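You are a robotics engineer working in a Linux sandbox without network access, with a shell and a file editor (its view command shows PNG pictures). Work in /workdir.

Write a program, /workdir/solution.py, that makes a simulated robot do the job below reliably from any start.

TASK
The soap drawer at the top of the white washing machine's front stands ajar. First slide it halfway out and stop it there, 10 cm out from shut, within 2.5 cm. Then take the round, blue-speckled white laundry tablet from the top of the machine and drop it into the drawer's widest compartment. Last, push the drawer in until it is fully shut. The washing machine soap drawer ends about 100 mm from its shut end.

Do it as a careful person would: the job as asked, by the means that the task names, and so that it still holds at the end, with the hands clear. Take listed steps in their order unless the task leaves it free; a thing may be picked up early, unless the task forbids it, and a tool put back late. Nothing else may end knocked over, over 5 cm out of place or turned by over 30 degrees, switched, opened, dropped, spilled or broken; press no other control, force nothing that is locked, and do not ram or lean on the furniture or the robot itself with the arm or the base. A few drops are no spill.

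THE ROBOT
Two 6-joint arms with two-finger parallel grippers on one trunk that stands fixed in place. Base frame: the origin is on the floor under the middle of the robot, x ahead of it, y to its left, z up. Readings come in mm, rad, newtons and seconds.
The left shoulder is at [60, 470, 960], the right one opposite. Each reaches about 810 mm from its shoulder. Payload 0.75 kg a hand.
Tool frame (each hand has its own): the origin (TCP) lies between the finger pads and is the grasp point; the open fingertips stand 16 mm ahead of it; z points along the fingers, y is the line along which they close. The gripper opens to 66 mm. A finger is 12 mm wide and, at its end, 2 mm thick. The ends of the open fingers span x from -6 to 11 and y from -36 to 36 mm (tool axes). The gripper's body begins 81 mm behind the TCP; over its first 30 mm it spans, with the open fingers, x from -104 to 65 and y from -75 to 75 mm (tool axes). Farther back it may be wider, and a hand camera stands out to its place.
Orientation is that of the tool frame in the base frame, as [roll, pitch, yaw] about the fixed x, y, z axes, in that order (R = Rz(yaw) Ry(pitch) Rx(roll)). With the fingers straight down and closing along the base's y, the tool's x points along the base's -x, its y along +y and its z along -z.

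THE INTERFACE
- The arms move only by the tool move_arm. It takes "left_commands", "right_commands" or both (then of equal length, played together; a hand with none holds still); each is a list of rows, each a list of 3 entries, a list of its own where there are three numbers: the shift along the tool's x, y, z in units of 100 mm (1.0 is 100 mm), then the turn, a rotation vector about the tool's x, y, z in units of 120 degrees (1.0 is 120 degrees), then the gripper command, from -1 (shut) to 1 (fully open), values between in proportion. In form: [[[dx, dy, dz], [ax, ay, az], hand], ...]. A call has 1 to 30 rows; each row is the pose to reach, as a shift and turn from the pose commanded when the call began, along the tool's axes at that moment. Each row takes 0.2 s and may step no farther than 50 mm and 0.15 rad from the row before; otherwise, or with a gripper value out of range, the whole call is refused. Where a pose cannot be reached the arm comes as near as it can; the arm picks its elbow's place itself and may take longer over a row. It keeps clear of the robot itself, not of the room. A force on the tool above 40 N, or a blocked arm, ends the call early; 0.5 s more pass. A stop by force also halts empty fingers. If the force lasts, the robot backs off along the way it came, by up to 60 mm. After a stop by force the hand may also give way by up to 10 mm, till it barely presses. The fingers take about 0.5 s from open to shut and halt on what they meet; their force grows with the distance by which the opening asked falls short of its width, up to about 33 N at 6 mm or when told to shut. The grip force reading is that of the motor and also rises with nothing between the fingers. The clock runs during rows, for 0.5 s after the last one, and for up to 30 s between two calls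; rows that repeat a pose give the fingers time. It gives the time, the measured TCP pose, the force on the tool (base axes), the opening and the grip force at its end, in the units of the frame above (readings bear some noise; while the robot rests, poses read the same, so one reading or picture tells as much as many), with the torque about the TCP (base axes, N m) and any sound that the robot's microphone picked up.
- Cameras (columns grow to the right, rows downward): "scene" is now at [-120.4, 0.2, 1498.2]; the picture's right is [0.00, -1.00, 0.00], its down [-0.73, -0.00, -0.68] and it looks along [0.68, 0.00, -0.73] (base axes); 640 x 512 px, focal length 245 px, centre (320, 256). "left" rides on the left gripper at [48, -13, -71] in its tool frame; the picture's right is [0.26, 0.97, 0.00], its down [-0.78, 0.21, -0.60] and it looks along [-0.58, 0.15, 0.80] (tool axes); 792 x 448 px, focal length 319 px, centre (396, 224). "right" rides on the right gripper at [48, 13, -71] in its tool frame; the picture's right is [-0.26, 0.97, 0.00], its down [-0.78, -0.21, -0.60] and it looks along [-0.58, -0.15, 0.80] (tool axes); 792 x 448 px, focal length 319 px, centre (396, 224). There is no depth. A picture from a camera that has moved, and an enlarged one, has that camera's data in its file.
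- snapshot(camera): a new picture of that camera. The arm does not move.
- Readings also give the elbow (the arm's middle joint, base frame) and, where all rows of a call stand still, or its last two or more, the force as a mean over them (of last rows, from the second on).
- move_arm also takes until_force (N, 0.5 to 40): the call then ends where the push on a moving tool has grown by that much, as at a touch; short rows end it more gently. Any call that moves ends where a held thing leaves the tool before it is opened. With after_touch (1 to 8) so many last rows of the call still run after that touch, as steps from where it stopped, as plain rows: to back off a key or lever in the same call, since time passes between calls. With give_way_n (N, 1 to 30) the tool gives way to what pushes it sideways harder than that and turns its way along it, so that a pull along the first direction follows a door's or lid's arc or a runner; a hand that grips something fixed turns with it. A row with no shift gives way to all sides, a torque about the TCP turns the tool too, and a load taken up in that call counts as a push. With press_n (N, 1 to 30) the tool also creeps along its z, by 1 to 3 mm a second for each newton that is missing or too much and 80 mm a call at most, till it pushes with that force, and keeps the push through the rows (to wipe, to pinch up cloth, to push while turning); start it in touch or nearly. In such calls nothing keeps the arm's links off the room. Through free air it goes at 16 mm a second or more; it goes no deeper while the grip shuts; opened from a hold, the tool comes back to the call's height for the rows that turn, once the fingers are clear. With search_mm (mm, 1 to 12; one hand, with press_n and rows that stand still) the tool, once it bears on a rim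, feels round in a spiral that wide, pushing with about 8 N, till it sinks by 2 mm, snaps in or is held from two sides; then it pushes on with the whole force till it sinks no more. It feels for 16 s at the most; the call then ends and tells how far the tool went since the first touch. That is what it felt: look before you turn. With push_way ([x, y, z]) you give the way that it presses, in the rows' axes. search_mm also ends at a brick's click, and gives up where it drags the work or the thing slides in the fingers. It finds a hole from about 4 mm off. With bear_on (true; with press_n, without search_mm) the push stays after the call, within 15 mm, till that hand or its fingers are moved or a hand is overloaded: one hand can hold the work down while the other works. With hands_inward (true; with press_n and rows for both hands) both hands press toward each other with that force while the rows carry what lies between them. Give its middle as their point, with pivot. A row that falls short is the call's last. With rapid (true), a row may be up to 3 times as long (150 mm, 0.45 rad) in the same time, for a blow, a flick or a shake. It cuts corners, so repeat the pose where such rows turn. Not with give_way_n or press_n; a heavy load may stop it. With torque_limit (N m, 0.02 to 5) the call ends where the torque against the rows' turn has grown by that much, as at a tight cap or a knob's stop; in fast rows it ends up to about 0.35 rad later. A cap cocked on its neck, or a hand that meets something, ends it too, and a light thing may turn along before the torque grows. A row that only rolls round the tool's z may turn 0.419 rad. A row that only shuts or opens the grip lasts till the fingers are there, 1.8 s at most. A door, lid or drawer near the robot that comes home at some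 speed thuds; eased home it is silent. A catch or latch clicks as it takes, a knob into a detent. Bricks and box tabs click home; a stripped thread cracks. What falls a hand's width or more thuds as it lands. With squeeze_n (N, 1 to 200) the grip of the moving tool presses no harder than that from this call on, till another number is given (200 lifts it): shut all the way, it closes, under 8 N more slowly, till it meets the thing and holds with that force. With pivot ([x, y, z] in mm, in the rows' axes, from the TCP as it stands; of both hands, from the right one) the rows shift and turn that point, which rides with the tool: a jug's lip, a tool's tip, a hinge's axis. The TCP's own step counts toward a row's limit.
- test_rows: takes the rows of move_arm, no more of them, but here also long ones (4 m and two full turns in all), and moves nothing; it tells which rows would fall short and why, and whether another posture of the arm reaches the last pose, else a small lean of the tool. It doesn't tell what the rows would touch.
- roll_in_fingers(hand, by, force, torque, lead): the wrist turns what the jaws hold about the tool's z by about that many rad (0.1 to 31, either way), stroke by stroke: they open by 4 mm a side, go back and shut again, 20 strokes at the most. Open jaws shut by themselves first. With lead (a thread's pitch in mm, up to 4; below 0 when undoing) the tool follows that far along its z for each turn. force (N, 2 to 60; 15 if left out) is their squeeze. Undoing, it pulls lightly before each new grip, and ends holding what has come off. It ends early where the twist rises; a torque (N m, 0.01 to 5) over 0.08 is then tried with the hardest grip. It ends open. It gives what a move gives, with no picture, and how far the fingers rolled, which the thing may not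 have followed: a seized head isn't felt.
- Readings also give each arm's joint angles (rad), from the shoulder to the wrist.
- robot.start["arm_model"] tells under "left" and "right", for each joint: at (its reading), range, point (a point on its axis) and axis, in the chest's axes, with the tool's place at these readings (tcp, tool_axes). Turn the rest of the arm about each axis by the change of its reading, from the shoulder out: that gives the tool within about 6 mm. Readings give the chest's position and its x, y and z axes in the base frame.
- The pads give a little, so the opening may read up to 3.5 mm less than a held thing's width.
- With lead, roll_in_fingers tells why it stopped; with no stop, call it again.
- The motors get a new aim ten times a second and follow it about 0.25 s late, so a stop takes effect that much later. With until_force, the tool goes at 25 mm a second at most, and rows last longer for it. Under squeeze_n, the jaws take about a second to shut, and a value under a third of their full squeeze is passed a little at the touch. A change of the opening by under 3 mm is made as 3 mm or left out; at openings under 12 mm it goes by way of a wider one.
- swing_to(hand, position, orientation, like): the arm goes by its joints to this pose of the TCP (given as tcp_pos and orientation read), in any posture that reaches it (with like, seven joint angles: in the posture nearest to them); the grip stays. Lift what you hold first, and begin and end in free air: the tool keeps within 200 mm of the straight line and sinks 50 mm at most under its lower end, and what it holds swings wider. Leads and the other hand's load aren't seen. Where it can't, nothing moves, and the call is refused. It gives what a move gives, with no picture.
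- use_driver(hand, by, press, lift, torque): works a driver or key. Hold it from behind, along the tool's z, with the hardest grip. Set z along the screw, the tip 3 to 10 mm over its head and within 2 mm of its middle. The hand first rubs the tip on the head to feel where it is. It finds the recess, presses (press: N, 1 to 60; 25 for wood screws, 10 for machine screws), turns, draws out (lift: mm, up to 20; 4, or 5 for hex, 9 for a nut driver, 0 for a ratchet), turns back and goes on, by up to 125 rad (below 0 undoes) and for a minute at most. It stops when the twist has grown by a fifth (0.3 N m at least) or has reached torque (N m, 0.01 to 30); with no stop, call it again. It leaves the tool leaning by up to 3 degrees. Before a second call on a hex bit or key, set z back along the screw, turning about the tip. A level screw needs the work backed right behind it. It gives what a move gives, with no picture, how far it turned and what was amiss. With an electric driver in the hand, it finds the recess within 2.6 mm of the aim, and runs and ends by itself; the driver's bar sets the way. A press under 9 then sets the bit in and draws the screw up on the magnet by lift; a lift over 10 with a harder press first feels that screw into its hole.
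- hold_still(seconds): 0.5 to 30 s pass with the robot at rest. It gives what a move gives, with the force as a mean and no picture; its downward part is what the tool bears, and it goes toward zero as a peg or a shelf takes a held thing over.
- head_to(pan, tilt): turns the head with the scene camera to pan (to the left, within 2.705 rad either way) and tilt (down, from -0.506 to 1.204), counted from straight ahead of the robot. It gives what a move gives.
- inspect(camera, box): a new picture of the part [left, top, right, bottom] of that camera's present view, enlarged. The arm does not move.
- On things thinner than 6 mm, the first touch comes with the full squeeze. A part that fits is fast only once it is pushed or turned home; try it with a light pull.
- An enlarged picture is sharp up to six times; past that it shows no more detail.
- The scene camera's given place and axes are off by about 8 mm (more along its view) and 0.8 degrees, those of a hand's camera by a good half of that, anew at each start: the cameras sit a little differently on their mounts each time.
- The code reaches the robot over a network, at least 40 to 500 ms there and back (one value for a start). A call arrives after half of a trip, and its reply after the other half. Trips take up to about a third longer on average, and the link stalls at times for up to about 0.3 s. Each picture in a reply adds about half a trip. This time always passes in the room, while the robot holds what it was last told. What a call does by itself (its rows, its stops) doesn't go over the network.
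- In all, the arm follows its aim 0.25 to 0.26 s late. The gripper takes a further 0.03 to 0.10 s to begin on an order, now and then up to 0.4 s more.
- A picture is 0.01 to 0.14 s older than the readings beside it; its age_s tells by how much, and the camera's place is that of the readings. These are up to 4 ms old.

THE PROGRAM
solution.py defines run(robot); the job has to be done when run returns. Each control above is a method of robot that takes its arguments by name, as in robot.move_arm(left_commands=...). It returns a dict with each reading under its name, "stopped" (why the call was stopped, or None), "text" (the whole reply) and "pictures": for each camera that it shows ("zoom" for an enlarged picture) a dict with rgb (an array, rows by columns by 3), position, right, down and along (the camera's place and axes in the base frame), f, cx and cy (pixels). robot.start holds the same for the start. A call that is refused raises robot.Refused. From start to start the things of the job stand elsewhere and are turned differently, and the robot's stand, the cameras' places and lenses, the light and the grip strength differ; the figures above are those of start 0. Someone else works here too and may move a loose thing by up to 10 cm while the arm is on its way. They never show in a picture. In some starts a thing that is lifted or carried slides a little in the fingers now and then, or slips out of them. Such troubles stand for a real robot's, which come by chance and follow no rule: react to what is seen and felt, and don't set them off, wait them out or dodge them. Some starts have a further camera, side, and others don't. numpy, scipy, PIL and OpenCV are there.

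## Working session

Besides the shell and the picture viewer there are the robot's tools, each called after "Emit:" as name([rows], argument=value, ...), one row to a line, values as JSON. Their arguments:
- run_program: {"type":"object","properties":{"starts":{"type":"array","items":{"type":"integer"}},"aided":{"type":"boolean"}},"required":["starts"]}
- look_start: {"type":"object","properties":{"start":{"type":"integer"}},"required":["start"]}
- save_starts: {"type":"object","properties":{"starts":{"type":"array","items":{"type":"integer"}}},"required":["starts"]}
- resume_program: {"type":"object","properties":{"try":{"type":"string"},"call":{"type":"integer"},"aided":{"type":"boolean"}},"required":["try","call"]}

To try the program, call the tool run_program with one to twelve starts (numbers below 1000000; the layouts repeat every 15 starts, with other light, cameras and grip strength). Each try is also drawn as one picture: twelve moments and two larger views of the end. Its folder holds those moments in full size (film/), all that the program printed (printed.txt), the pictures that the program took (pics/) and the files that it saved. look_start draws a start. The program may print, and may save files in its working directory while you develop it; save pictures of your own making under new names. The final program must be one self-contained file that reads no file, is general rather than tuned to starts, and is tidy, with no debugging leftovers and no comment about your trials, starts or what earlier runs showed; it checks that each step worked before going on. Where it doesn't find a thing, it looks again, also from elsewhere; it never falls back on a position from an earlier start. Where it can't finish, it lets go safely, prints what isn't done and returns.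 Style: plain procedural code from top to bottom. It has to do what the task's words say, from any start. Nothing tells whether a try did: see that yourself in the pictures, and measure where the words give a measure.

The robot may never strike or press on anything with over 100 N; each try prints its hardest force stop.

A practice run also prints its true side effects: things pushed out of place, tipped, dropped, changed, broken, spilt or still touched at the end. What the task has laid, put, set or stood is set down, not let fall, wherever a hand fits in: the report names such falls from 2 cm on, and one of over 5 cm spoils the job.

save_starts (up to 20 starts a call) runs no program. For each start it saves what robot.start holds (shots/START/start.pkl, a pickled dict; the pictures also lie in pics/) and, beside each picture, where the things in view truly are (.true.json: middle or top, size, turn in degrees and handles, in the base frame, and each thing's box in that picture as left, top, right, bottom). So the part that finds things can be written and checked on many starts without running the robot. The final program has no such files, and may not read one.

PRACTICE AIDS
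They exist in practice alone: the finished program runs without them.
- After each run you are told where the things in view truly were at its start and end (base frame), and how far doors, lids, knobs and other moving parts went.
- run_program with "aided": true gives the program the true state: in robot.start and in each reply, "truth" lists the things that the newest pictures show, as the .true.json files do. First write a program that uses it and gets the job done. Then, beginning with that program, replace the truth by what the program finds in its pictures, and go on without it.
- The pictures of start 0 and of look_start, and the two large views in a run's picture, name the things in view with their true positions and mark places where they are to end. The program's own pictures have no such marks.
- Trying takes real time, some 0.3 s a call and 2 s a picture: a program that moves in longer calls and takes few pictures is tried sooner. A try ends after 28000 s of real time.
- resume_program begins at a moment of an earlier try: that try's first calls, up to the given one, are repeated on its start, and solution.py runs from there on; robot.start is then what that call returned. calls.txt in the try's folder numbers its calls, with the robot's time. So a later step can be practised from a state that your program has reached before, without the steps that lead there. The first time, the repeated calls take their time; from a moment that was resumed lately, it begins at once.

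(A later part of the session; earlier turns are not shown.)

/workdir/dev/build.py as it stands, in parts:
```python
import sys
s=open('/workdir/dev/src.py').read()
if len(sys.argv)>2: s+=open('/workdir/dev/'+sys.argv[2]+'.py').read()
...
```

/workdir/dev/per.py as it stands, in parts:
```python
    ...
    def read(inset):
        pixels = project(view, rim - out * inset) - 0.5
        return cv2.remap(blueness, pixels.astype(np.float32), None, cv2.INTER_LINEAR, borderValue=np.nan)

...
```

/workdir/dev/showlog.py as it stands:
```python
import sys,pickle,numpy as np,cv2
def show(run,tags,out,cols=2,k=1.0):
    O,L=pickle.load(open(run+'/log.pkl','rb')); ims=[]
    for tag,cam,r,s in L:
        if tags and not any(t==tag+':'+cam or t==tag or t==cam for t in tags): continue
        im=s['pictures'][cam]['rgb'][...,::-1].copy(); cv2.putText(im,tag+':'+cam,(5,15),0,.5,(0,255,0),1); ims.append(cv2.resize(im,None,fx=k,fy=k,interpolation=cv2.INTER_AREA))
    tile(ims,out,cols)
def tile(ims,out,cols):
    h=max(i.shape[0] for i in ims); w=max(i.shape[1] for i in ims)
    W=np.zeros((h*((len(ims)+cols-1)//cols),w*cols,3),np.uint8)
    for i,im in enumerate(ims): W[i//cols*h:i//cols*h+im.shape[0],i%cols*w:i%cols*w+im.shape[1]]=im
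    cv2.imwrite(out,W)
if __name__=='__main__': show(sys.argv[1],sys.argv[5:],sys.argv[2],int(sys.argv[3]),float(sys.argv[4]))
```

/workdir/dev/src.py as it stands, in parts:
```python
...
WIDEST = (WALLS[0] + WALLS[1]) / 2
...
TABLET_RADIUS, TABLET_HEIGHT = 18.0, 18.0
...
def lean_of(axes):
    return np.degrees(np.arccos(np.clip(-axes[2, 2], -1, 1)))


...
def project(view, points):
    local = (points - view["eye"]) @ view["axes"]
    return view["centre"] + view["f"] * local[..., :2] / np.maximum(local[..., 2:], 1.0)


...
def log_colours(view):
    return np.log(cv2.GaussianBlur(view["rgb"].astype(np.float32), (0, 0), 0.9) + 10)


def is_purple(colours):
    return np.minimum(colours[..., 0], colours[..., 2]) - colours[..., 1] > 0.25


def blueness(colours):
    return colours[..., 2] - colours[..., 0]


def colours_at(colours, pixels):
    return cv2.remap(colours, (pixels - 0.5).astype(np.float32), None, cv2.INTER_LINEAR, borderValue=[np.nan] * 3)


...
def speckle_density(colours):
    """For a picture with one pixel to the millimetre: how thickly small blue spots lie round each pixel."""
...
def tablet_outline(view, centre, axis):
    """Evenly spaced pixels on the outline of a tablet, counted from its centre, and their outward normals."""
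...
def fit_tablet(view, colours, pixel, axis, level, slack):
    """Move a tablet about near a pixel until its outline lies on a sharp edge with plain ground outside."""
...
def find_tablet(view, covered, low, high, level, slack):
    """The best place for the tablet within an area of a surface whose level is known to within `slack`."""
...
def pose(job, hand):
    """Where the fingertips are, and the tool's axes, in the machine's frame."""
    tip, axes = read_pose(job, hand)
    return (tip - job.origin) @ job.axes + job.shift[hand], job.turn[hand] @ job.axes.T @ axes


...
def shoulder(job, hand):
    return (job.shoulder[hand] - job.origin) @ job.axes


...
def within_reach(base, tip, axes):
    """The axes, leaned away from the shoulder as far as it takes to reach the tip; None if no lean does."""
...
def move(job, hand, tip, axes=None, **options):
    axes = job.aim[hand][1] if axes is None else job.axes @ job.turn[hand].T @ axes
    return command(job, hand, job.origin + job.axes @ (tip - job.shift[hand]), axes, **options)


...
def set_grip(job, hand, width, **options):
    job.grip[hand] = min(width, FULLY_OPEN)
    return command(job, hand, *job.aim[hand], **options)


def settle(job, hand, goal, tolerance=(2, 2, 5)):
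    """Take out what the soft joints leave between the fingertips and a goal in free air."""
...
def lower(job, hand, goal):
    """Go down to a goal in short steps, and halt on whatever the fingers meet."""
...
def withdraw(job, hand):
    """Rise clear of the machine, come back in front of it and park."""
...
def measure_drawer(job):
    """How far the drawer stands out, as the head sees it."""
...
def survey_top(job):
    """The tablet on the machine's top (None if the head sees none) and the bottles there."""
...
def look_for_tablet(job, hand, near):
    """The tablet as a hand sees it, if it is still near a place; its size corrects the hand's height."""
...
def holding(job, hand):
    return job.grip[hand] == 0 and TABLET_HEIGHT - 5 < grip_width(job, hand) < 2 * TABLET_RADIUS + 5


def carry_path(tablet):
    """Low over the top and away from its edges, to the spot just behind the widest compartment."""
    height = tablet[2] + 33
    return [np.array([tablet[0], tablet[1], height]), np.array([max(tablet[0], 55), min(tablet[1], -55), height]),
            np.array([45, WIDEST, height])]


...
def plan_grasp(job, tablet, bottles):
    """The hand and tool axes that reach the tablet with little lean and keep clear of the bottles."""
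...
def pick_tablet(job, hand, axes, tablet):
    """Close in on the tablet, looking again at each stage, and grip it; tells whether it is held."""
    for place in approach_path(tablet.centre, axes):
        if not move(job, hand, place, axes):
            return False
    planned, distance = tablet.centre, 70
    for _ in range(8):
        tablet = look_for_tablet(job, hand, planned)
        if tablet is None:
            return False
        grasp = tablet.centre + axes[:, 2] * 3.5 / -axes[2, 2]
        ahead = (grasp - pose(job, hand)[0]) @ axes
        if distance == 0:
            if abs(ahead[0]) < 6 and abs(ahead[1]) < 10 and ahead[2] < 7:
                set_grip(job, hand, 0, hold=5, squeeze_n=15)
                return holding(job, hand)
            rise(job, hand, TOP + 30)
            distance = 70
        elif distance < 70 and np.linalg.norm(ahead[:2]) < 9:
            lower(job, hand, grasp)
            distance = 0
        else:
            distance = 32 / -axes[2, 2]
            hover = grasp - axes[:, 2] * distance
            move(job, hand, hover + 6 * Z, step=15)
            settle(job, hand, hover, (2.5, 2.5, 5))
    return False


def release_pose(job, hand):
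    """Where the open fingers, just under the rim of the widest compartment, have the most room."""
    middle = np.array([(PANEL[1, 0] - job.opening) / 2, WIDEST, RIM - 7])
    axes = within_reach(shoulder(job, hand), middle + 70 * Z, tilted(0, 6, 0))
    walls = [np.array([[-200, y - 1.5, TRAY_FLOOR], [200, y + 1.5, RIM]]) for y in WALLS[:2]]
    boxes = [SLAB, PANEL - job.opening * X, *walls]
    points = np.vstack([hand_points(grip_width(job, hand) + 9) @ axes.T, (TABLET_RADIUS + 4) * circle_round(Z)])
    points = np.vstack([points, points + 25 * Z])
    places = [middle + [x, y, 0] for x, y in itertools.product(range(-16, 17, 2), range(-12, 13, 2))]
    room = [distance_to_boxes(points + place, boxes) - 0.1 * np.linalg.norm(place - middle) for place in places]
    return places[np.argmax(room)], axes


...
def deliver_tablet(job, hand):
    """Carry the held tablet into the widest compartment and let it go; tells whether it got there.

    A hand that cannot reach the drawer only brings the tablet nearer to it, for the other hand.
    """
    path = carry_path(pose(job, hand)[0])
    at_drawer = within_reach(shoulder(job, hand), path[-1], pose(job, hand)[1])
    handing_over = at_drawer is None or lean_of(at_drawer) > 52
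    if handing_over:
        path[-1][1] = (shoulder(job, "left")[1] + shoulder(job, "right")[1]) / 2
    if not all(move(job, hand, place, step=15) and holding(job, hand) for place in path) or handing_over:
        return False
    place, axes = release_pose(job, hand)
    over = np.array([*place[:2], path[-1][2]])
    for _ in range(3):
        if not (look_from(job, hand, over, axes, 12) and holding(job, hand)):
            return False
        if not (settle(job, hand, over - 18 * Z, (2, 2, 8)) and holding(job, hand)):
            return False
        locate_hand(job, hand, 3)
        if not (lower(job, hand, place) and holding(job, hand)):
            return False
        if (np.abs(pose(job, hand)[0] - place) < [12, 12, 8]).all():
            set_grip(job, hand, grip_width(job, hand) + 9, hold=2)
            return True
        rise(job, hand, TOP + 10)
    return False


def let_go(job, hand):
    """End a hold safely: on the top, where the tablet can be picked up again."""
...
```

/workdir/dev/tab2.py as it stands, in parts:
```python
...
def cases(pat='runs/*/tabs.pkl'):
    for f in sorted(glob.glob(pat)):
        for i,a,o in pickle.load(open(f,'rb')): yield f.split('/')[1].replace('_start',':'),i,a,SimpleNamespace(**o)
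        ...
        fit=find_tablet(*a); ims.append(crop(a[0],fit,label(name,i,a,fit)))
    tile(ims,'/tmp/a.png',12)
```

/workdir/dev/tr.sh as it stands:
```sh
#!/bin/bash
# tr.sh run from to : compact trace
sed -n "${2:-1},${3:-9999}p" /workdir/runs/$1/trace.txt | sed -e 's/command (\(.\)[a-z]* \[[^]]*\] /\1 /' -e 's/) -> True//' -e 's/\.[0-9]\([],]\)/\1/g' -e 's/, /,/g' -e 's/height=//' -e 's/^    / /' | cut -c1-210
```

```bash
cd /workdir && cat dev/build.py && python - <<'E'
import re
p='dev/src.py'; s=open(p).read()
s=s.replace('''        path[-1][1] = (shoulder(job, "left")[1] + shoulder(job, "right")[1]) / 2
''','''        path[-1][1] = min((shoulder(job, "left")[1] + shoulder(job, "right")[1]) / 2, WIDEST)
''')
open(p,'w').write(s)
E
cat > dev/test_place.py <<'E'
# harness: first carry the tablet to an awkward place, then do the job
_open = open_halfway
_first = [True]
def open_halfway(job, tolerance):
    if _first[0]:
        _first[0] = False
        measure_drawer(job)
        tablet, bottles = survey_top(job)
        rng = np.random.default_rng(int(job.reading["clock"] * 1000))
        best = None
        for _ in range(25):
            a = rng.uniform(0, 6.28); t = tablet.centre + rng.uniform(60, 100) * np.array([np.cos(a), np.sin(a), 0]); t[2] = 859
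            if t[0] < 20 or t[1] > -20: continue
            try: h, ax = plan_grasp(job, t, bottles)
            except RuntimeError: continue
            if within_reach(shoulder(job, h), tablet.centre, ax) is not ax: continue
            d = within_reach(shoulder(job, h), carry_path(t)[-1], ax)
            c = lean_of(ax) + 10 * (d is None or lean_of(d) > 52)
            if best is None or c > best[0]: best = (c, t, h, ax)
        c, t, h, ax = best
        print('harness target', t.round(), h, round(c))
        if pick_tablet(job, h, ax, tablet):
            p = pose(job, h)[0]
            move(job, h, p + 33 * Z, step=15); move(job, h, np.array([t[0], t[1], p[2] + 28]), step=15)
            let_go(job, h); print('set down at', pose(job, h)[0].round())
        withdraw(job, h)
        job.shift[h] = np.zeros(3)
    _open(job, tolerance)
E
python dev/build.py debug test_place
```

```text
import sys
s=open('/workdir/dev/src.py').read()
if len(sys.argv)>2: s+=open('/workdir/dev/'+sys.argv[2]+'.py').read()
if len(sys.argv)>1: s+=open('/workdir/dev/tail.py').read()
open('/workdir/solution.py','w').write(s)
```

Emit:
run_program(starts=[1,4,6,14,9,5])

```text
start 1: the program ran to its end; ended at 184 s after 116 calls; force stops 0; side effects: none; picture: runs/015_start1/film.png
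truly, at the start (base frame, mm): washing machine soap drawer middle [477.0, 36.0, 770.0], slid to 40.0 (shut 0.0, open 200.0); laundry tablet middle [540.0, -248.0, 859.0], turned 79.0 degrees; washing machine soap drawer inside top [500.0, 80.0, 741.0], turned -90.0 degrees; washing machine program dial middle [426.0, -145.0, 776.0], turned to 0.0 degrees (shut 0.0, open 315.0); washing machine power button middle [434.0, -300.0, 760.0], slid to -0.0 (shut 0.0, open 2.0)
truly, at the end (base frame, mm): washing machine soap drawer middle [517.0, 36.0, 770.0], slid to 0.0 (shut 0.0, open 200.0); laundry tablet middle [490.0, 96.0, 750.0], turned 19.0 degrees; washing machine start button middle [434.0, -405.0, 760.0], slid to -0.0 (shut 0.0, open 2.0); tumble dryer water tank middle [488.0, -602.0, 768.0], slid to 0.0 (shut 0.0, open 200.0); tumble dryer program dial middle [406.0, -785.0, 776.0], turned to 0.0 degrees (shut 0.0, open 315.0)
truly, parts that move: washing machine soap drawer slides from 0 (shut) to 200 (open) mm: 40 at the start, 0 to 98.6 on the way, 0 at the end; washing machine program dial turns from 0 (shut) to 315 (open) degrees: 0 at the start, 0 to 0 on the way, 0 at the end; washing machine power button slides from 0 (shut) to 2 (open) mm: -0 at the start, -0 to -0 on the way, -0 at the end; tumble dryer water tank slides from 0 (shut) to 200 (open) mm: 0 at the start, 0 to 0 on the way, 0 at the end; tumble dryer program dial turns from 0 (shut) to 315 (open) degrees: 0 at the start, 0 to 0 on the way, 0 at the end; washing machine start button slides from 0 (shut) to 2 (open) mm: -0 at the start, -0 to -0 on the way, -0 at the end; washing machine door turns from 0 (shut) to 130 (open) degrees: 0 at the start, 0 to 0 on the way, 0 at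 the end
harness target [ 158. -369.  859.] right 56
Done.

start 4: the program ran to its end; ended at 174 s after 119 calls; force stops 0; side effects: none; picture: runs/015_start4/film.png
truly, at the start (base frame, mm): washing machine soap drawer middle [477.0, 36.0, 770.0], slid to 40.0 (shut 0.0, open 200.0); laundry tablet middle [560.0, -288.0, 859.0], turned -94.0 degrees; washing machine soap drawer inside top [500.0, 80.0, 741.0], turned -90.0 degrees; washing machine program dial middle [426.0, -145.0, 776.0], turned to 0.0 degrees (shut 0.0, open 315.0); washing machine power button middle [434.0, -300.0, 760.0], slid to -0.0 (shut 0.0, open 2.0); lid middle [690.0, -290.0, 1116.0], turned -90.0 degrees; laundry detergent middle [690.0, -290.0, 991.0], turned -90.0 degrees; washing machine start button middle [434.0, -405.0, 760.0], slid to -0.0 (shut 0.0, open 2.0)
truly, at the end (base frame, mm): washing machine soap drawer middle [517.0, 36.0, 770.0], slid to 0.0 (shut 0.0, open 200.0); laundry tablet middle [480.0, 99.0, 750.0], turned -103.0 degrees; tumble dryer water tank middle [488.0, -602.0, 768.0], slid to 0.0 (shut 0.0, open 200.0); washing machine power button middle [434.0, -300.0, 760.0], slid to -0.0 (shut 0.0, open 2.0); tumble dryer program dial middle [406.0, -785.0, 776.0], turned to 0.0 degrees (shut 0.0, open 315.0)
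truly, parts that move: washing machine soap drawer slides from 0 (shut) to 200 (open) mm: 40 at the start, 0 to 100.8 on the way, 0 at the end; washing machine program dial turns from 0 (shut) to 315 (open) degrees: 0 at the start, 0 to 0 on the way, 0 at the end; washing machine power button slides from 0 (shut) to 2 (open) mm: -0 at the start, -0 to -0 on the way, -0 at the end; washing machine start button slides from 0 (shut) to 2 (open) mm: -0 at the start, -0 to -0 on the way, -0 at the end; tumble dryer water tank slides from 0 (shut) to 200 (open) mm: 0 at the start, 0 to 0 on the way, 0 at the end; tumble dryer program dial turns from 0 (shut) to 315 (open) degrees: 0 at the start, 0 to 0 on the way, 0 at the end; washing machine door turns from 0 (shut) to 130 (open) degrees: 0 at the start, 0 to 0 on the way, 0 at the end
harness target [ 163. -478.  859.] right 56
Done.

start 6: the program ran to its end; ended at 548 s after 472 calls; force stops 0; side effects: none; picture: runs/015_start6/film.png
truly, at the start (base frame, mm): washing machine soap drawer middle [527.0, 36.0, 770.0], slid to 40.0 (shut 0.0, open 200.0); laundry tablet middle [578.0, -195.0, 859.0], turned -115.0 degrees; washing machine soap drawer inside top [550.0, 80.0, 741.0], turned -90.0 degrees; washing machine program dial middle [476.0, -145.0, 776.0], turned to 0.0 degrees (shut 0.0, open 315.0); washing machine power button middle [484.0, -300.0, 760.0], slid to -0.0 (shut 0.0, open 2.0); laundry detergent middle [740.0, -290.0, 991.0], turned -90.0 degrees; lid middle [740.0, -290.0, 1116.0], turned -90.0 degrees
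truly, at the end (base frame, mm): washing machine soap drawer middle [467.0, 36.0, 770.0], slid to 100.4 (shut 0.0, open 200.0); laundry tablet middle [532.0, -12.0, 859.0], turned -112.0 degrees; washing machine soap drawer inside top [490.0, 80.0, 741.0], turned -90.0 degrees; washing machine start button middle [484.0, -405.0, 760.0], slid to -0.0 (shut 0.0, open 2.0); tumble dryer water tank middle [538.0, -602.0, 768.0], slid to 0.0 (shut 0.0, open 200.0); washing machine power button middle [484.0, -300.0, 760.0], slid to -0.0 (shut 0.0, open 2.0); tumble dryer program dial middle [456.0, -785.0, 776.0], turned to 0.0 degrees (shut 0.0, open 315.0)
truly, parts that move: washing machine soap drawer slides from 0 (shut) to 200 (open) mm: 40 at the start, 40 to 100.4 on the way, 100.4 at the end; washing machine program dial turns from 0 (shut) to 315 (open) degrees: 0 at the start, 0 to 0 on the way, 0 at the end; washing machine power button slides from 0 (shut) to 2 (open) mm: -0 at the start, -0 to -0 on the way, -0 at the end; tumble dryer water tank slides from 0 (shut) to 200 (open) mm: 0 at the start, 0 to 0 on the way, 0 at the end; tumble dryer program dial turns from 0 (shut) to 315 (open) degrees: 0 at the start, 0 to 0 on the way, 0 at the end; washing machine start button slides from 0 (shut) to 2 (open) mm: -0 at the start, -0 to -0 on the way, -0 at the end; washing machine door turns from 0 (shut) to 130 (open) degrees: 0 at the start, 0 to 0 on the way, 0 at the end; washing machine drum turns from 0 (shut) to 120 (open) degrees: -0 at the start, -0 to -0 on the way, -0 at the end
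harness target [ 168. -329.  859.] right 56
set down at [ 169. -327.  862.]
Not done: drop the tablet into it, shut it (the tablet could not be carried to the drawer).

start 14: the program ran to its end; ended at 167 s after 99 calls; force stops 0; side effects: none; picture: runs/015_start14/film.png
truly, at the start (base frame, mm): washing machine soap drawer middle [527.0, 36.0, 770.0], slid to 40.0 (shut 0.0, open 200.0); laundry tablet middle [592.0, -113.0, 859.0], turned -28.0 degrees; washing machine soap drawer inside top [550.0, 80.0, 741.0], turned -90.0 degrees; washing machine program dial middle [476.0, -145.0, 776.0], turned to 0.0 degrees (shut 0.0, open 315.0); washing machine power button middle [484.0, -300.0, 760.0], slid to -0.0 (shut 0.0, open 2.0)
truly, at the end (base frame, mm): washing machine soap drawer middle [567.0, 36.0, 770.0], slid to 0.0 (shut 0.0, open 200.0); laundry tablet middle [545.0, 97.0, 750.0], turned -63.0 degrees; washing machine start button middle [484.0, -405.0, 760.0], slid to -0.0 (shut 0.0, open 2.0); tumble dryer water tank middle [538.0, -602.0, 768.0], slid to 0.0 (shut 0.0, open 200.0); tumble dryer program dial middle [456.0, -785.0, 776.0], turned to 0.0 degrees (shut 0.0, open 315.0)
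truly, parts that move: washing machine soap drawer slides from 0 (shut) to 200 (open) mm: 40 at the start, 0 to 101.6 on the way, 0 at the end; washing machine program dial turns from 0 (shut) to 315 (open) degrees: 0 at the start, 0 to 0 on the way, 0 at the end; washing machine power button slides from 0 (shut) to 2 (open) mm: -0 at the start, -0 to -0 on the way, -0 at the end; tumble dryer water tank slides from 0 (shut) to 200 (open) mm: 0 at the start, 0 to 0 on the way, 0 at the end; washing machine start button slides from 0 (shut) to 2 (open) mm: -0 at the start, -0 to -0 on the way, -0 at the end; tumble dryer program dial turns from 0 (shut) to 315 (open) degrees: 0 at the start, 0 to 0 on the way, 0 at the end; washing machine door turns from 0 (shut) to 130 (open) degrees: 0 at the start, 0 to 0 on the way, 0 at the end
harness target [ 166. -335.  859.] right 56
Done.

start 9: the program ran to its end; ended at 223 s after 127 calls; force stops 0; side effects: none; picture: runs/015_start9/film.png
truly, at the start (base frame, mm): washing machine soap drawer middle [477.0, 36.0, 770.0], slid to 40.0 (shut 0.0, open 200.0); laundry tablet middle [606.0, 83.0, 859.0], turned -83.0 degrees; washing machine soap drawer inside top [500.0, 80.0, 741.0], turned -90.0 degrees; washing machine program dial middle [426.0, -145.0, 776.0], turned to 0.0 degrees (shut 0.0, open 315.0); washing machine power button middle [434.0, -300.0, 760.0], slid to -0.0 (shut 0.0, open 2.0); laundry detergent middle [690.0, -290.0, 991.0], turned -90.0 degrees; washing machine start button middle [434.0, -405.0, 760.0], slid to -0.0 (shut 0.0, open 2.0); lid middle [690.0, -290.0, 1116.0], turned -90.0 degrees
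truly, at the end (base frame, mm): washing machine soap drawer middle [517.0, 36.0, 770.0], slid to -0.0 (shut 0.0, open 200.0); laundry tablet middle [482.0, 91.0, 759.0], turned -63.0 degrees; washing machine start button middle [434.0, -405.0, 760.0], slid to -0.0 (shut 0.0, open 2.0); tumble dryer water tank middle [488.0, -602.0, 768.0], slid to 0.0 (shut 0.0, open 200.0); washing machine power button middle [434.0, -300.0, 760.0], slid to -0.0 (shut 0.0, open 2.0); tumble dryer program dial middle [406.0, -785.0, 776.0], turned to 0.0 degrees (shut 0.0, open 315.0)
truly, parts that move: washing machine soap drawer slides from 0 (shut) to 200 (open) mm: 40 at the start, -0 to 97.8 on the way, -0 at the end; washing machine program dial turns from 0 (shut) to 315 (open) degrees: 0 at the start, 0 to 0 on the way, 0 at the end; washing machine power button slides from 0 (shut) to 2 (open) mm: -0 at the start, -0 to -0 on the way, -0 at the end; washing machine start button slides from 0 (shut) to 2 (open) mm: -0 at the start, -0 to -0 on the way, -0 at the end; tumble dryer water tank slides from 0 (shut) to 200 (open) mm: 0 at the start, 0 to 0 on the way, 0 at the end; tumble dryer program dial turns from 0 (shut) to 315 (open) degrees: 0 at the start, 0 to 0 on the way, 0 at the end; washing machine door turns from 0 (shut) to 130 (open) degrees: 0 at the start, 0 to 0 on the way, 0 at the end
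harness target [ 158. -137.  859.] left 43
set down at [ 159. -135.  854.]
Done.

start 5: the program ran to its end; ended at 185 s after 116 calls; force stops 0; side effects: none; picture: runs/015_start5/film.png
truly, at the start (base frame, mm): washing machine soap drawer middle [527.0, -14.0, 770.0], slid to 40.0 (shut 0.0, open 200.0); laundry tablet middle [593.0, -195.0, 859.0], turned -117.0 degrees; washing machine soap drawer inside top [550.0, 30.0, 741.0], turned -90.0 degrees; washing machine program dial middle [476.0, -195.0, 776.0], turned to 0.0 degrees (shut 0.0, open 315.0)
truly, at the end (base frame, mm): washing machine soap drawer middle [567.0, -14.0, 770.0], slid to -0.0 (shut 0.0, open 200.0); laundry tablet middle [544.0, 53.0, 750.0], turned -170.0 degrees; washing machine start button middle [484.0, -455.0, 760.0], slid to -0.0 (shut 0.0, open 2.0); tumble dryer water tank middle [538.0, -652.0, 768.0], slid to 0.0 (shut 0.0, open 200.0)
truly, parts that move: washing machine soap drawer slides from 0 (shut) to 200 (open) mm: 40 at the start, 0 to 102.2 on the way, -0 at the end; washing machine program dial turns from 0 (shut) to 315 (open) degrees: 0 at the start, 0 to 0 on the way, 0 at the end; tumble dryer water tank slides from 0 (shut) to 200 (open) mm: 0 at the start, 0 to 0 on the way, 0 at the end; washing machine start button slides from 0 (shut) to 2 (open) mm: -0 at the start, -0 to -0 on the way, -0 at the end; washing machine power button slides from 0 (shut) to 2 (open) mm: -0 at the start, -0 to -0 on the way, -0 at the end; washing machine door turns from 0 (shut) to 130 (open) degrees: 0 at the start, 0 to 0 on the way, 0 at the end
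harness target [ 180. -323.  859.] right 56
set down at [ 177. -322.  886.]
Done.
```

```bash
cd /workdir && dev/tr.sh 015_start6 | grep -v '^ ' | grep -vE 'find_tablet|settle|measure' | sed -n 8,50p | cut -c1-170; for s in 1 4 14 5; do echo == $s; dev/tr.sh 015_start$s | grep -E 'look_for|pick_|plan_grasp.*\(\.\.\)\) -> \(.*XX|survey|deliver' | cut -c1-150 | head -14; done
```

```text
[9] plan_grasp ([168,-347,859] (..)) -> (right lean46)
[9] plan_grasp ([43,-283,859] (..)) -> (right lean10)
[9] plan_grasp ([148,-335,859] (..)) -> (right lean46)
[9] plan_grasp ([176,-346,859] (..)) -> (right lean46)
[9] plan_grasp ([67,-401,859] (..)) -> (right lean10)
[9] plan_grasp ([114,-273,859] (..)) -> (right lean28)
[9] plan_grasp ([186,-355,859] (..)) -> (right lean46)
[9] plan_grasp ([28,-361,859] (..)) -> (right lean10)
[9] plan_grasp ([39,-427,859] (..)) -> (right lean10)
[9] plan_grasp ([68,-433,859] (..)) -> (right lean10)
[9] plan_grasp ([137,-288,859] (..)) -> (right lean31)
[9] plan_grasp ([167,-329,859] (..)) -> (right lean46)
[9] plan_grasp ([142,-418,859] (..)) -> (right lean43)
[9] plan_grasp ([30,-425,859] (..)) -> (right lean10)
[9] plan_grasp ([64,-439,859] (..)) -> (right lean10)
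[9] plan_grasp ([77,-274,859] (..)) -> (right lean19)
[12] look_for_tablet (right [87,-344,861]) -> {centre=[85,-326,859] 9.00 score=0.84 sure=True} tip=[13,-341,908] off=[-4,-1,2] w=66.0 shift=[0,0,-6] turn=[0,0,0] q=0.28 m
[15] look_for_tablet (right [87,-344,861]) -> {centre=[86,-327,859] 9.00 score=0.86 sure=True} tip=[55,-324,888] off=[-3,-1,2] w=66.0 shift=[0,0,-5] turn=[0,0,0] q=0.28 m
[19] lower (right [90,-327,855] tip=[89,-326,856] off=[-4,0,3] w=66.0
[20] look_for_tablet (right [87,-344,861]) -> {centre=[88,-329,859] 9.00 score=0.88 sure=True} tip=[89,-326,859] off=[-4,0,3] w=66.0 shift=[0,0,-2] turn=[0,0,0] q=0.28 mq
[21] pick_tablet (right lean46 tip=[91,-324,859] off=[-2,2,4] w=34.1
[28] lower (right [165,-327,854] tip=[168,-327,860] off=[6,1,19] w=34.1
[35] locate_hand (left 12 tip=[-66,-117,935] off=[-0,-0,2] w=66.0 shift=[-9,-6,2] turn=[-1,-0,0] q=0.69 mq=0.90
[37] locate_hand (left 6 tip=[-37,-69,873] off=[-2,-0,-16] w=45.0 shift=[-9,-6,2] turn=[-1,-1,0] q=0.60 mq=0.90
[39] locate_hand (left 3 tip=[-36,-71,866] off=[-0,-1,-0] w=45.0 shift=[-10,-6,2] turn=[-2,-1,0] q=0.60 mq=0.90
[47] lower (left [-35,-69,802] tip=[-34,-68,802] off=[1,-2,8] w=45.0
[52] pull_drawer (100.00) -> None
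[55] survey_top () -> ({centre=[161,-340,862] 9.00 score=0.81 sure=True} (..))
[55] plan_grasp ([161,-340,862] (..)) -> (right lean46)
[58] look_for_tablet (right [161,-340,862]) -> {centre=[162,-323,859] 9.00 score=0.82 sure=True} tip=[87,-334,906] off=[-4,0,1] w=66.0 shift=[0,0,-8] turn=[0,0,0] q=0.37 
[61] look_for_tablet (right [161,-340,862]) -> {centre=[164,-325,859] 9.00 score=0.82 sure=True} tip=[133,-321,888] off=[-3,2,3] w=66.0 shift=[0,0,-7] turn=[0,0,0] q=0.37
[64] lower (right [168,-325,855] tip=[165,-324,856] off=[-4,1,1] w=66.0
[65] look_for_tablet (right [161,-340,862]) -> {centre=[179,-332,859] 9.00 score=0.77 sure=True} tip=[165,-324,865] off=[-4,1,1] w=66.0 shift=[0,0,2] turn=[0,0,0] q=0.37 
[67] look_for_tablet (right [161,-340,862]) -> {centre=[168,-328,859] 9.00 score=0.91 sure=True} tip=[165,-324,876] off=[-4,0,-29] w=66.0 shift=[0,0,-4] turn=[0,0,0] q=0.
[71] look_for_tablet (right [161,-340,862]) -> {centre=[164,-326,859] 9.00 score=0.92 sure=True} tip=[139,-325,887] off=[-3,-2,-22] w=66.0 shift=[0,0,-7] turn=[0,0,0] q=0
[77] lower (right [168,-326,855] tip=[167,-327,855] off=[-4,0,1] w=66.0
[78] look_for_tablet (right [161,-340,862]) -> {centre=[187,-333,859] 9.00 score=0.76 sure=True} tip=[167,-327,868] off=[-4,0,1] w=66.0 shift=[0,0,6] turn=[0,0,0] q=0.37 
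[80] look_for_tablet (right [161,-340,862]) -> {centre=[165,-328,859] 9.00 score=0.89 sure=True} tip=[166,-328,870] off=[-5,-0,-29] w=66.0 shift=[0,0,-5] turn=[0,0,0] q=0
[84] look_for_tablet (right [161,-340,862]) -> {centre=[165,-326,859] 9.00 score=0.85 sure=True} tip=[136,-324,887] off=[-3,-1,-25] w=66.0 shift=[0,0,-7] turn=[0,0,0] q=0
[90] lower (right [168,-326,855] tip=[168,-327,855] off=[-4,1,1] w=66.0
[90] pick_tablet (right lean46) -> False tip=[168,-327,855] off=[-4,1,1] w=66.0
[96] survey_top () -> ({centre=[161,-340,862] 9.00 score=0.81 sure=True} (..))
[96] plan_grasp ([161,-340,862] (..)) -> (right lean46)
== 1
[9] survey_top () -> ({centre=[98,-397,861] 9.00 score=0.84 sure=True} (..))
[12] look_for_tablet (right [98,-397,861]) -> {centre=[106,-394,859] 9.00 score=0.76 sure=True} tip=[25,-391,918] off=[-4,0,3] w=66.0 shift=[0,0,1] tu
[15] look_for_tablet (right [98,-397,861]) -> {centre=[108,-394,859] 9.00 score=0.87 sure=True} tip=[77,-392,888] off=[-2,-0,3] w=66.0 shift=[0,0,1] t
[20] look_for_tablet (right [98,-397,861]) -> {centre=[128,-396,859] 9.00 score=0.82 sure=True} tip=[113,-394,864] off=[-1,0,2] w=66.0 shift=[0,0,9] t
[22] look_for_tablet (right [98,-397,861]) -> {centre=[110,-393,859] 9.00 score=0.98 sure=True} tip=[112,-395,885] off=[-3,-0,-17] w=66.0 shift=[0,0,0
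[24] look_for_tablet (right [98,-397,861]) -> {centre=[110,-394,859] 9.00 score=0.88 sure=True} tip=[83,-391,884] off=[2,-0,-10] w=66.0 shift=[0,0,1] 
[30] look_for_tablet (right [98,-397,861]) -> None tip=[114,-394,855] off=[-3,1,3] w=66.0 shift=[0,0,1] turn=[0,0,0] q=0.26 mq=0.87
[30] pick_tablet (right lean46) -> False tip=[114,-394,855] off=[-3,1,3] w=66.0
[55] survey_top () -> ({centre=[98,-397,862] 9.00 score=0.84 sure=True} (..))
[58] look_for_tablet (right [98,-397,862]) -> {centre=[114,-395,859] 9.00 score=0.75 sure=True} tip=[47,-418,930] off=[-4,1,0] w=66.0 shift=[0,0,-5] t
[61] look_for_tablet (right [98,-397,862]) -> {centre=[114,-394,859] 9.00 score=1.00 sure=True} tip=[103,-401,889] off=[-2,0,1] w=66.0 shift=[0,0,-4] 
[66] look_for_tablet (right [98,-397,862]) -> {centre=[115,-396,859] 9.00 score=0.95 sure=True} tip=[117,-393,856] off=[-2,-1,1] w=66.0 shift=[0,0,-2]
[67] pick_tablet (right lean25 tip=[118,-392,857] off=[-1,-0,2] w=34.5
[85] deliver_tablet (right tip=[-40,-62,804] off=[1,-1,2] w=43.5
== 4
[9] survey_top () -> ({centre=[118,-436,861] 9.00 score=0.86 sure=True} (..))
[12] look_for_tablet (right [118,-436,861]) -> {centre=[104,-425,859] 9.00 score=0.87 sure=True} tip=[43,-436,913] off=[-5,-1,1] w=66.1 shift=[0,0,-0]
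[15] look_for_tablet (right [118,-436,861]) -> {centre=[106,-426,859] 9.00 score=0.91 sure=True} tip=[75,-425,889] off=[-4,-0,1] w=66.1 shift=[0,0,0] 
[20] look_for_tablet (right [118,-436,861]) -> {centre=[135,-434,859] 9.00 score=0.78 sure=True} tip=[110,-426,865] off=[-3,-0,0] w=66.1 shift=[0,0,11
[22] look_for_tablet (right [118,-436,861]) -> {centre=[105,-425,859] 9.00 score=0.98 sure=True} tip=[107,-426,881] off=[-5,-0,-18] w=66.1 shift=[0,0,
[24] look_for_tablet (right [118,-436,861]) -> {centre=[108,-426,859] 9.00 score=0.88 sure=True} tip=[77,-424,887] off=[1,0,-8] w=66.1 shift=[0,0,1] t
[29] look_for_tablet (right [118,-436,861]) -> {centre=[158,-435,859] 9.00 score=0.63 sure=True} tip=[110,-425,874] off=[-4,0,0] w=66.1 shift=[0,0,19]
[31] look_for_tablet (right [118,-436,861]) -> None tip=[109,-425,894] off=[-5,0,-17] w=66.1 shift=[0,0,19] turn=[0,0,0] q=0.26 mq=0.87
[31] pick_tablet (right lean46) -> False tip=[109,-425,894] off=[-5,0,-17] w=66.1
[57] survey_top () -> ({centre=[118,-436,861] 9.00 score=0.85 sure=True} (..))
[60] look_for_tablet (right [118,-436,861]) -> {centre=[104,-429,859] 9.00 score=0.84 sure=True} tip=[55,-458,920] off=[-6,-2,-1] w=66.1 shift=[0,0,-4
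[63] look_for_tablet (right [118,-436,861]) -> {centre=[107,-428,859] 9.00 score=0.93 sure=True} tip=[87,-434,889] off=[-4,-1,-0] w=66.1 shift=[0,0,-2
[68] look_for_tablet (right [118,-436,861]) -> {centre=[108,-428,859] 9.00 score=1.01 sure=True} tip=[109,-426,857] off=[-5,1,-0] w=66.1 shift=[0,0,-0
[69] pick_tablet (right lean34 tip=[111,-426,857] off=[-3,1,0] w=34.6
== 14
[9] survey_top () -> ({centre=[100,-262,862] 9.00 score=0.91 sure=True} (..))
[12] look_for_tablet (right [100,-262,862]) -> {centre=[108,-277,859] 9.00 score=0.67 sure=True} tip=[27,-257,906] off=[-4,0,1] w=66.0 shift=[0,0,-8] 
[15] look_for_tablet (right [100,-262,862]) -> None tip=[79,-275,887] off=[-4,0,0] w=66.0 shift=[0,0,-8] turn=[0,0,0] q=0.25 mq=0.88
[15] pick_tablet (right lean46) -> False tip=[79,-275,887] off=[-4,0,0] w=66.0
[40] survey_top () -> ({centre=[54,-221,861] 9.00 score=0.93 sure=True} (..))
[43] look_for_tablet (right [54,-221,861]) -> {centre=[56,-239,859] 9.00 score=0.77 sure=True} tip=[12,-254,944] off=[-2,-0,2] w=66.0 shift=[0,0,7] tu
[46] look_for_tablet (right [54,-221,861]) -> {centre=[58,-233,859] 9.00 score=0.88 sure=True} tip=[46,-246,887] off=[-4,1,1] w=66.0 shift=[0,0,7] tur
[50] look_for_tablet (right [54,-221,861]) -> {centre=[58,-231,859] 9.00 score=0.95 sure=True} tip=[59,-233,856] off=[-1,-0,1] w=66.0 shift=[0,0,6] tu
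[51] pick_tablet (right lean25 tip=[60,-231,856] off=[-0,1,1] w=34.9
[70] deliver_tablet (right tip=[-42,-56,808] off=[1,2,7] w=42.9
== 5
[9] survey_top () -> ({centre=[100,-294,862] 9.00 score=0.82 sure=True} (..))
[12] look_for_tablet (right [100,-294,862]) -> {centre=[111,-302,859] 9.00 score=0.77 sure=True} tip=[28,-270,902] off=[-7,-2,0] w=65.9 shift=[0,0,-11
[15] look_for_tablet (right [100,-294,862]) -> {centre=[116,-304,859] 9.00 score=0.88 sure=True} tip=[85,-289,895] off=[-3,0,2] w=65.9 shift=[0,0,-4] 
[22] look_for_tablet (right [100,-294,862]) -> {centre=[112,-301,859] 9.00 score=0.97 sure=True} tip=[122,-304,857] off=[1,6,6] w=65.9 shift=[0,0,-3] 
[23] pick_tablet (right lean46 tip=[122,-308,856] off=[1,1,6] w=34.9
[51] survey_top () -> ({centre=[133,-304,862] 9.00 score=0.86 sure=True} (..))
[54] look_for_tablet (right [133,-304,862]) -> {centre=[138,-317,859] 9.00 score=0.83 sure=True} tip=[87,-329,946] off=[-2,-4,7] w=65.9 shift=[0,0,0] 
[58] look_for_tablet (right [133,-304,862]) -> {centre=[139,-314,859] 9.00 score=0.95 sure=True} tip=[129,-321,888] off=[1,2,8] w=65.9 shift=[0,0,2] t
[63] look_for_tablet (right [133,-304,862]) -> {centre=[140,-313,859] 9.00 score=0.99 sure=True} tip=[141,-313,856] off=[-0,-1,8] w=65.9 shift=[0,0,2]
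[64] pick_tablet (right lean22 tip=[143,-313,855] off=[1,-1,7] w=35.3
[83] deliver_tablet (right tip=[-41,-65,806] off=[3,0,8] w=43.6
```

```bash
cd /workdir && cat dev/tab4.py && cat > dev/tab9.py <<'E'
from tab2 import *
want=[tuple(w.split('/')) for w in sys.argv[1:]]
ims=[]
for name,i,a,o in cases():
    if (name,str(i)) in want:
        o=find_tablet(*a)
        im=a[0]['rgb'][...,::-1].copy()
        if a[1] is not False: im[a[1]]=im[a[1]]*0.7+[0,0,50]
        if hasattr(o,'axis'):
            for q in tablet_outline(a[0],o.centre,o.axis)[0]+project(a[0],o.centre): cv2.circle(im,q.astype(int).tolist(),2,(0,255,0) if o.sure else (0,0,255),-1)
        cv2.putText(im,f'{name}/{i} {o.centre.round()} {getattr(o,"score",0):.2f}',(5,20),0,.6,(0,255,255),2)
        ims.append(cv2.resize(im,(640,362)))
while len(ims)%2: ims.append(ims[0]*0)
cv2.imwrite('/tmp/a.png',np.vstack([np.hstack(ims[k:k+2]) for k in range(0,len(ims),2)]))
E
python dev/tab9.py 015:6/61 015:6/65 015:6/78 015:1/20 015:1/30 015:4/29
```

```text
from tab2 import *
ims=[]
lo,hi=int(sys.argv[2]),int(sys.argv[3])
for name,i,a,o in cases(f'runs/{sys.argv[1]}/tabs.pkl'):
    if lo<=i<=hi:
        if len(sys.argv)>4: o=find_tablet(*a)
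        im=a[0]['rgb'][...,::-1].copy()
        if hasattr(o,'axis'):
            for q in tablet_outline(a[0],o.centre,o.axis)[0]+project(a[0],o.centre): cv2.circle(im,tuple(q.astype(int).tolist()),1,(0,255,0) if o.sure else (0,0,255),-1)
            cv2.putText(im,' '.join(label(name,i,a,o)),(5,20),0,.7,(0,255,255),2)
        ims.append(cv2.resize(im,None,fx=520/im.shape[1],fy=520/im.shape[1],interpolation=cv2.INTER_AREA))
tile(ims[:9],'/tmp/a.png',3)
```

View /tmp/a.png

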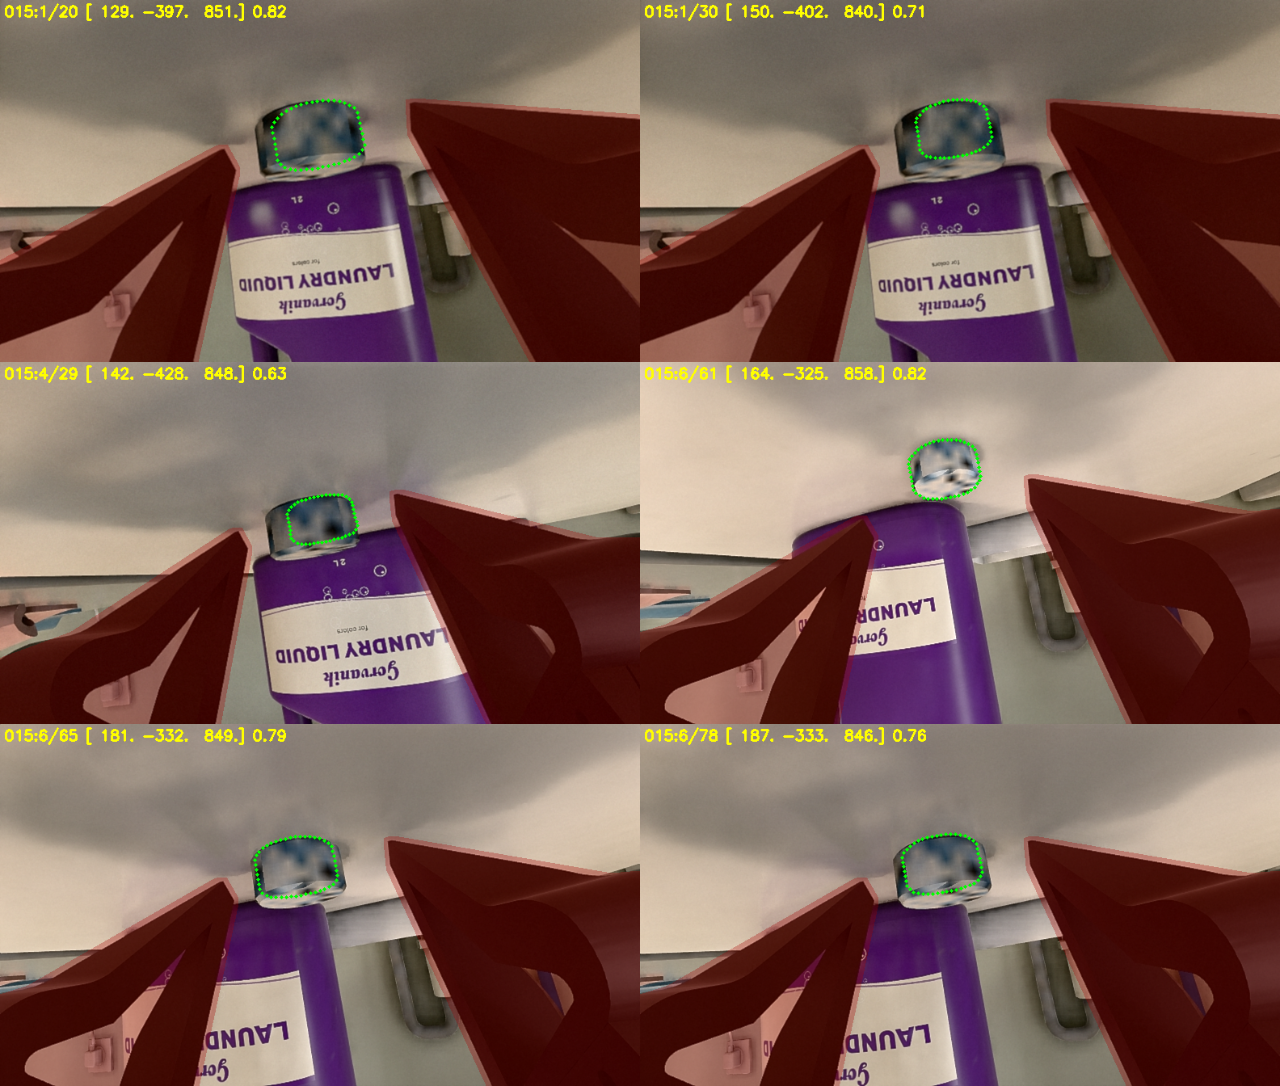

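```bash
cd /workdir && cp dev/src.py dev/src_v13.py && python - <<'E'
p='dev/src.py'; s=open(p).read()
a=s.index('    planned, distance = tablet.centre, 70'); b=s.index('def release_pose')
s=s[:a]+'''    planned = tablet.centre
    for hovering in (False, True, True, True):
        tablet = look_for_tablet(job, hand, planned)
        if tablet is None:
            return False
        grasp = tablet.centre + axes[:, 2] * 3.5 / -axes[2, 2]
        if hovering and np.linalg.norm((grasp - pose(job, hand)[0]) @ axes[:, :2]) < 9:
            lower(job, hand, grasp)
            if (np.abs((grasp - pose(job, hand)[0]) @ axes) < [8, 10, 8]).all():
                set_grip(job, hand, 0, hold=5, squeeze_n=15)
            return holding(job, hand)
        hover = grasp - axes[:, 2] * 32 / -axes[2, 2]
        move(job, hand, hover + 6 * Z, step=15)
        settle(job, hand, hover, (2.5, 2.5, 5))
    return False


'''+s[b:]
open(p,'w').write(s)
E
cat > dev/tab10.py <<'E'
from tab2 import *
def ft2(view, covered, low, high, level, slack):
    colours = log_colours(view)
    too = (is_purple(colours) | (blueness(colours) > np.median(blueness(colours)) + 1.15)).astype(np.uint8)
    m=(cv2.erode(cv2.dilate(too, np.ones((21, 21))), np.ones((17, 17))) > 0)
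    plain=colours.copy(); plain[covered|m]=np.nan
    x, y = np.meshgrid(np.arange(low[0], high[0]), np.arange(low[1], high[1]))
    places = np.dstack([x, y, np.full(x.shape, level + TABLET_HEIGHT / 2)])
    density = speckle_density(colours_at(plain, project(view, places)))
    place = places.reshape(-1, 3)[density.argmax()]
    plain[m]=np.nanmedian(colours_at(plain, project(view, places)),(0,1))
    fit = fit_tablet(view, plain, project(view, place), Z, level, slack); fit.sure=fit.score>.58
    return fit,density.max()
ims=[]
for name,i,a,o in cases('runs/015*/tabs.pkl'):
    if a[5]==7 and a[0]['eye'][2]<925 and (name!='015:6' or i<100):
        f,d=ft2(*a); print(name,i,'eye z %.0f'%a[0]['eye'][2],'old',o.centre.round(),'%.2f'%getattr(o,'score',0),'new',f.centre.round(),'%.2f d=%.2f'%(f.score,d))
E
python dev/tab10.py
```

```text
015:1 15 eye z 916 old [ 109. -395.  859.] 0.87 new [ 109. -394.  859.] 0.86 d=0.45
015:1 20 eye z 883 old [ 129. -397.  851.] 0.82 new [ 129. -397.  851.] 0.82 d=0.32
015:1 22 eye z 924 old [ 111. -394.  868.] 0.98 new [ 111. -394.  868.] 0.98 d=0.56
015:1 24 eye z 912 old [ 110. -394.  858.] 0.88 new [ 110. -394.  858.] 0.87 d=0.46
015:1 30 eye z 883 old [ 150. -402.  840.] 0.72 new [ 112. -396.  858.] 0.88 d=0.30
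015:1 66 eye z 912 old [ 115. -396.  858.] 0.95 new [ 115. -396.  858.] 0.95 d=0.61
015:14 15 eye z 918 old [  73. -241.  859.] 0.00 new [  85. -231.  839.] 0.30 d=0.17
015:14 50 eye z 919 old [  59. -232.  860.] 0.95 new [  59. -232.  859.] 0.95 d=0.48
015:4 15 eye z 912 old [ 106. -426.  857.] 0.91 new [ 105. -426.  858.] 0.92 d=0.29
015:4 20 eye z 879 old [ 136. -435.  849.] 0.78 new [ 111. -427.  858.] 0.96 d=0.30
015:4 22 eye z 920 old [ 106. -426.  871.] 0.98 new [ 109. -426.  869.] 0.94 d=0.36
015:4 24 eye z 910 old [ 108. -426.  857.] 0.88 new [ 106. -426.  858.] 0.93 d=0.29
015:4 29 eye z 880 old [ 159. -436.  841.] 0.63 new [ 108. -427.  858.] 0.98 d=0.30
015:4 31 eye z 921 old [ 164. -435.  844.] 0.63 new [ 164. -435.  843.] 0.63 d=0.36
015:4 68 eye z 901 old [ 108. -428.  858.] 1.01 new [ 108. -428.  858.] 1.00 d=0.45
015:5 15 eye z 918 old [ 116. -305.  852.] 0.88 new [ 112. -303.  856.] 0.86 d=0.42
015:5 22 eye z 886 old [ 113. -302.  859.] 0.97 new [ 113. -302.  858.] 0.98 d=0.32
015:5 63 eye z 920 old [ 140. -313.  859.] 0.99 new [ 140. -313.  859.] 0.99 d=0.50
015:6 15 eye z 914 old [  87. -327.  858.] 0.86 new [  87. -327.  858.] 0.86 d=0.35
015:6 20 eye z 883 old [  89. -329.  856.] 0.88 new [  87. -329.  856.] 1.00 d=0.28
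015:6 61 eye z 915 old [ 164. -325.  858.] 0.82 new [ 165. -325.  858.] 0.89 d=0.35
015:6 65 eye z 883 old [ 179. -332.  850.] 0.77 new [ 166. -327.  856.] 1.04 d=0.29
015:6 67 eye z 912 old [ 168. -329.  865.] 0.91 new [ 165. -328.  867.] 0.95 d=0.37
015:6 71 eye z 920 old [ 165. -326.  862.] 0.92 new [ 165. -326.  862.] 0.96 d=0.37
015:6 78 eye z 883 old [ 188. -333.  846.] 0.76 new [ 165. -328.  857.] 1.04 d=0.32
015:6 80 eye z 913 old [ 166. -328.  871.] 0.89 new [ 166. -328.  871.] 1.01 d=0.40
015:6 84 eye z 919 old [ 165. -327.  861.] 0.85 new [ 165. -326.  861.] 0.91 d=0.35
015:9 15 eye z 922 old [175. -55. 857.] 0.81 new [175. -55. 857.] 0.81 d=0.47
015:9 20 eye z 889 old [175. -54. 854.] 0.86 new [175. -54. 854.] 0.84 d=0.40
015:9 62 eye z 918 old [ 175. -195.  858.] 0.88 new [ 175. -195.  858.] 0.88 d=0.41
015:9 74 eye z 925 old [ 175. -196.  858.] 0.97 new [ 175. -196.  858.] 0.97 d=0.48
015:9 79 eye z 891 old [ 175. -195.  859.] 0.98 new [ 175. -196.  859.] 0.99 d=0.39
```

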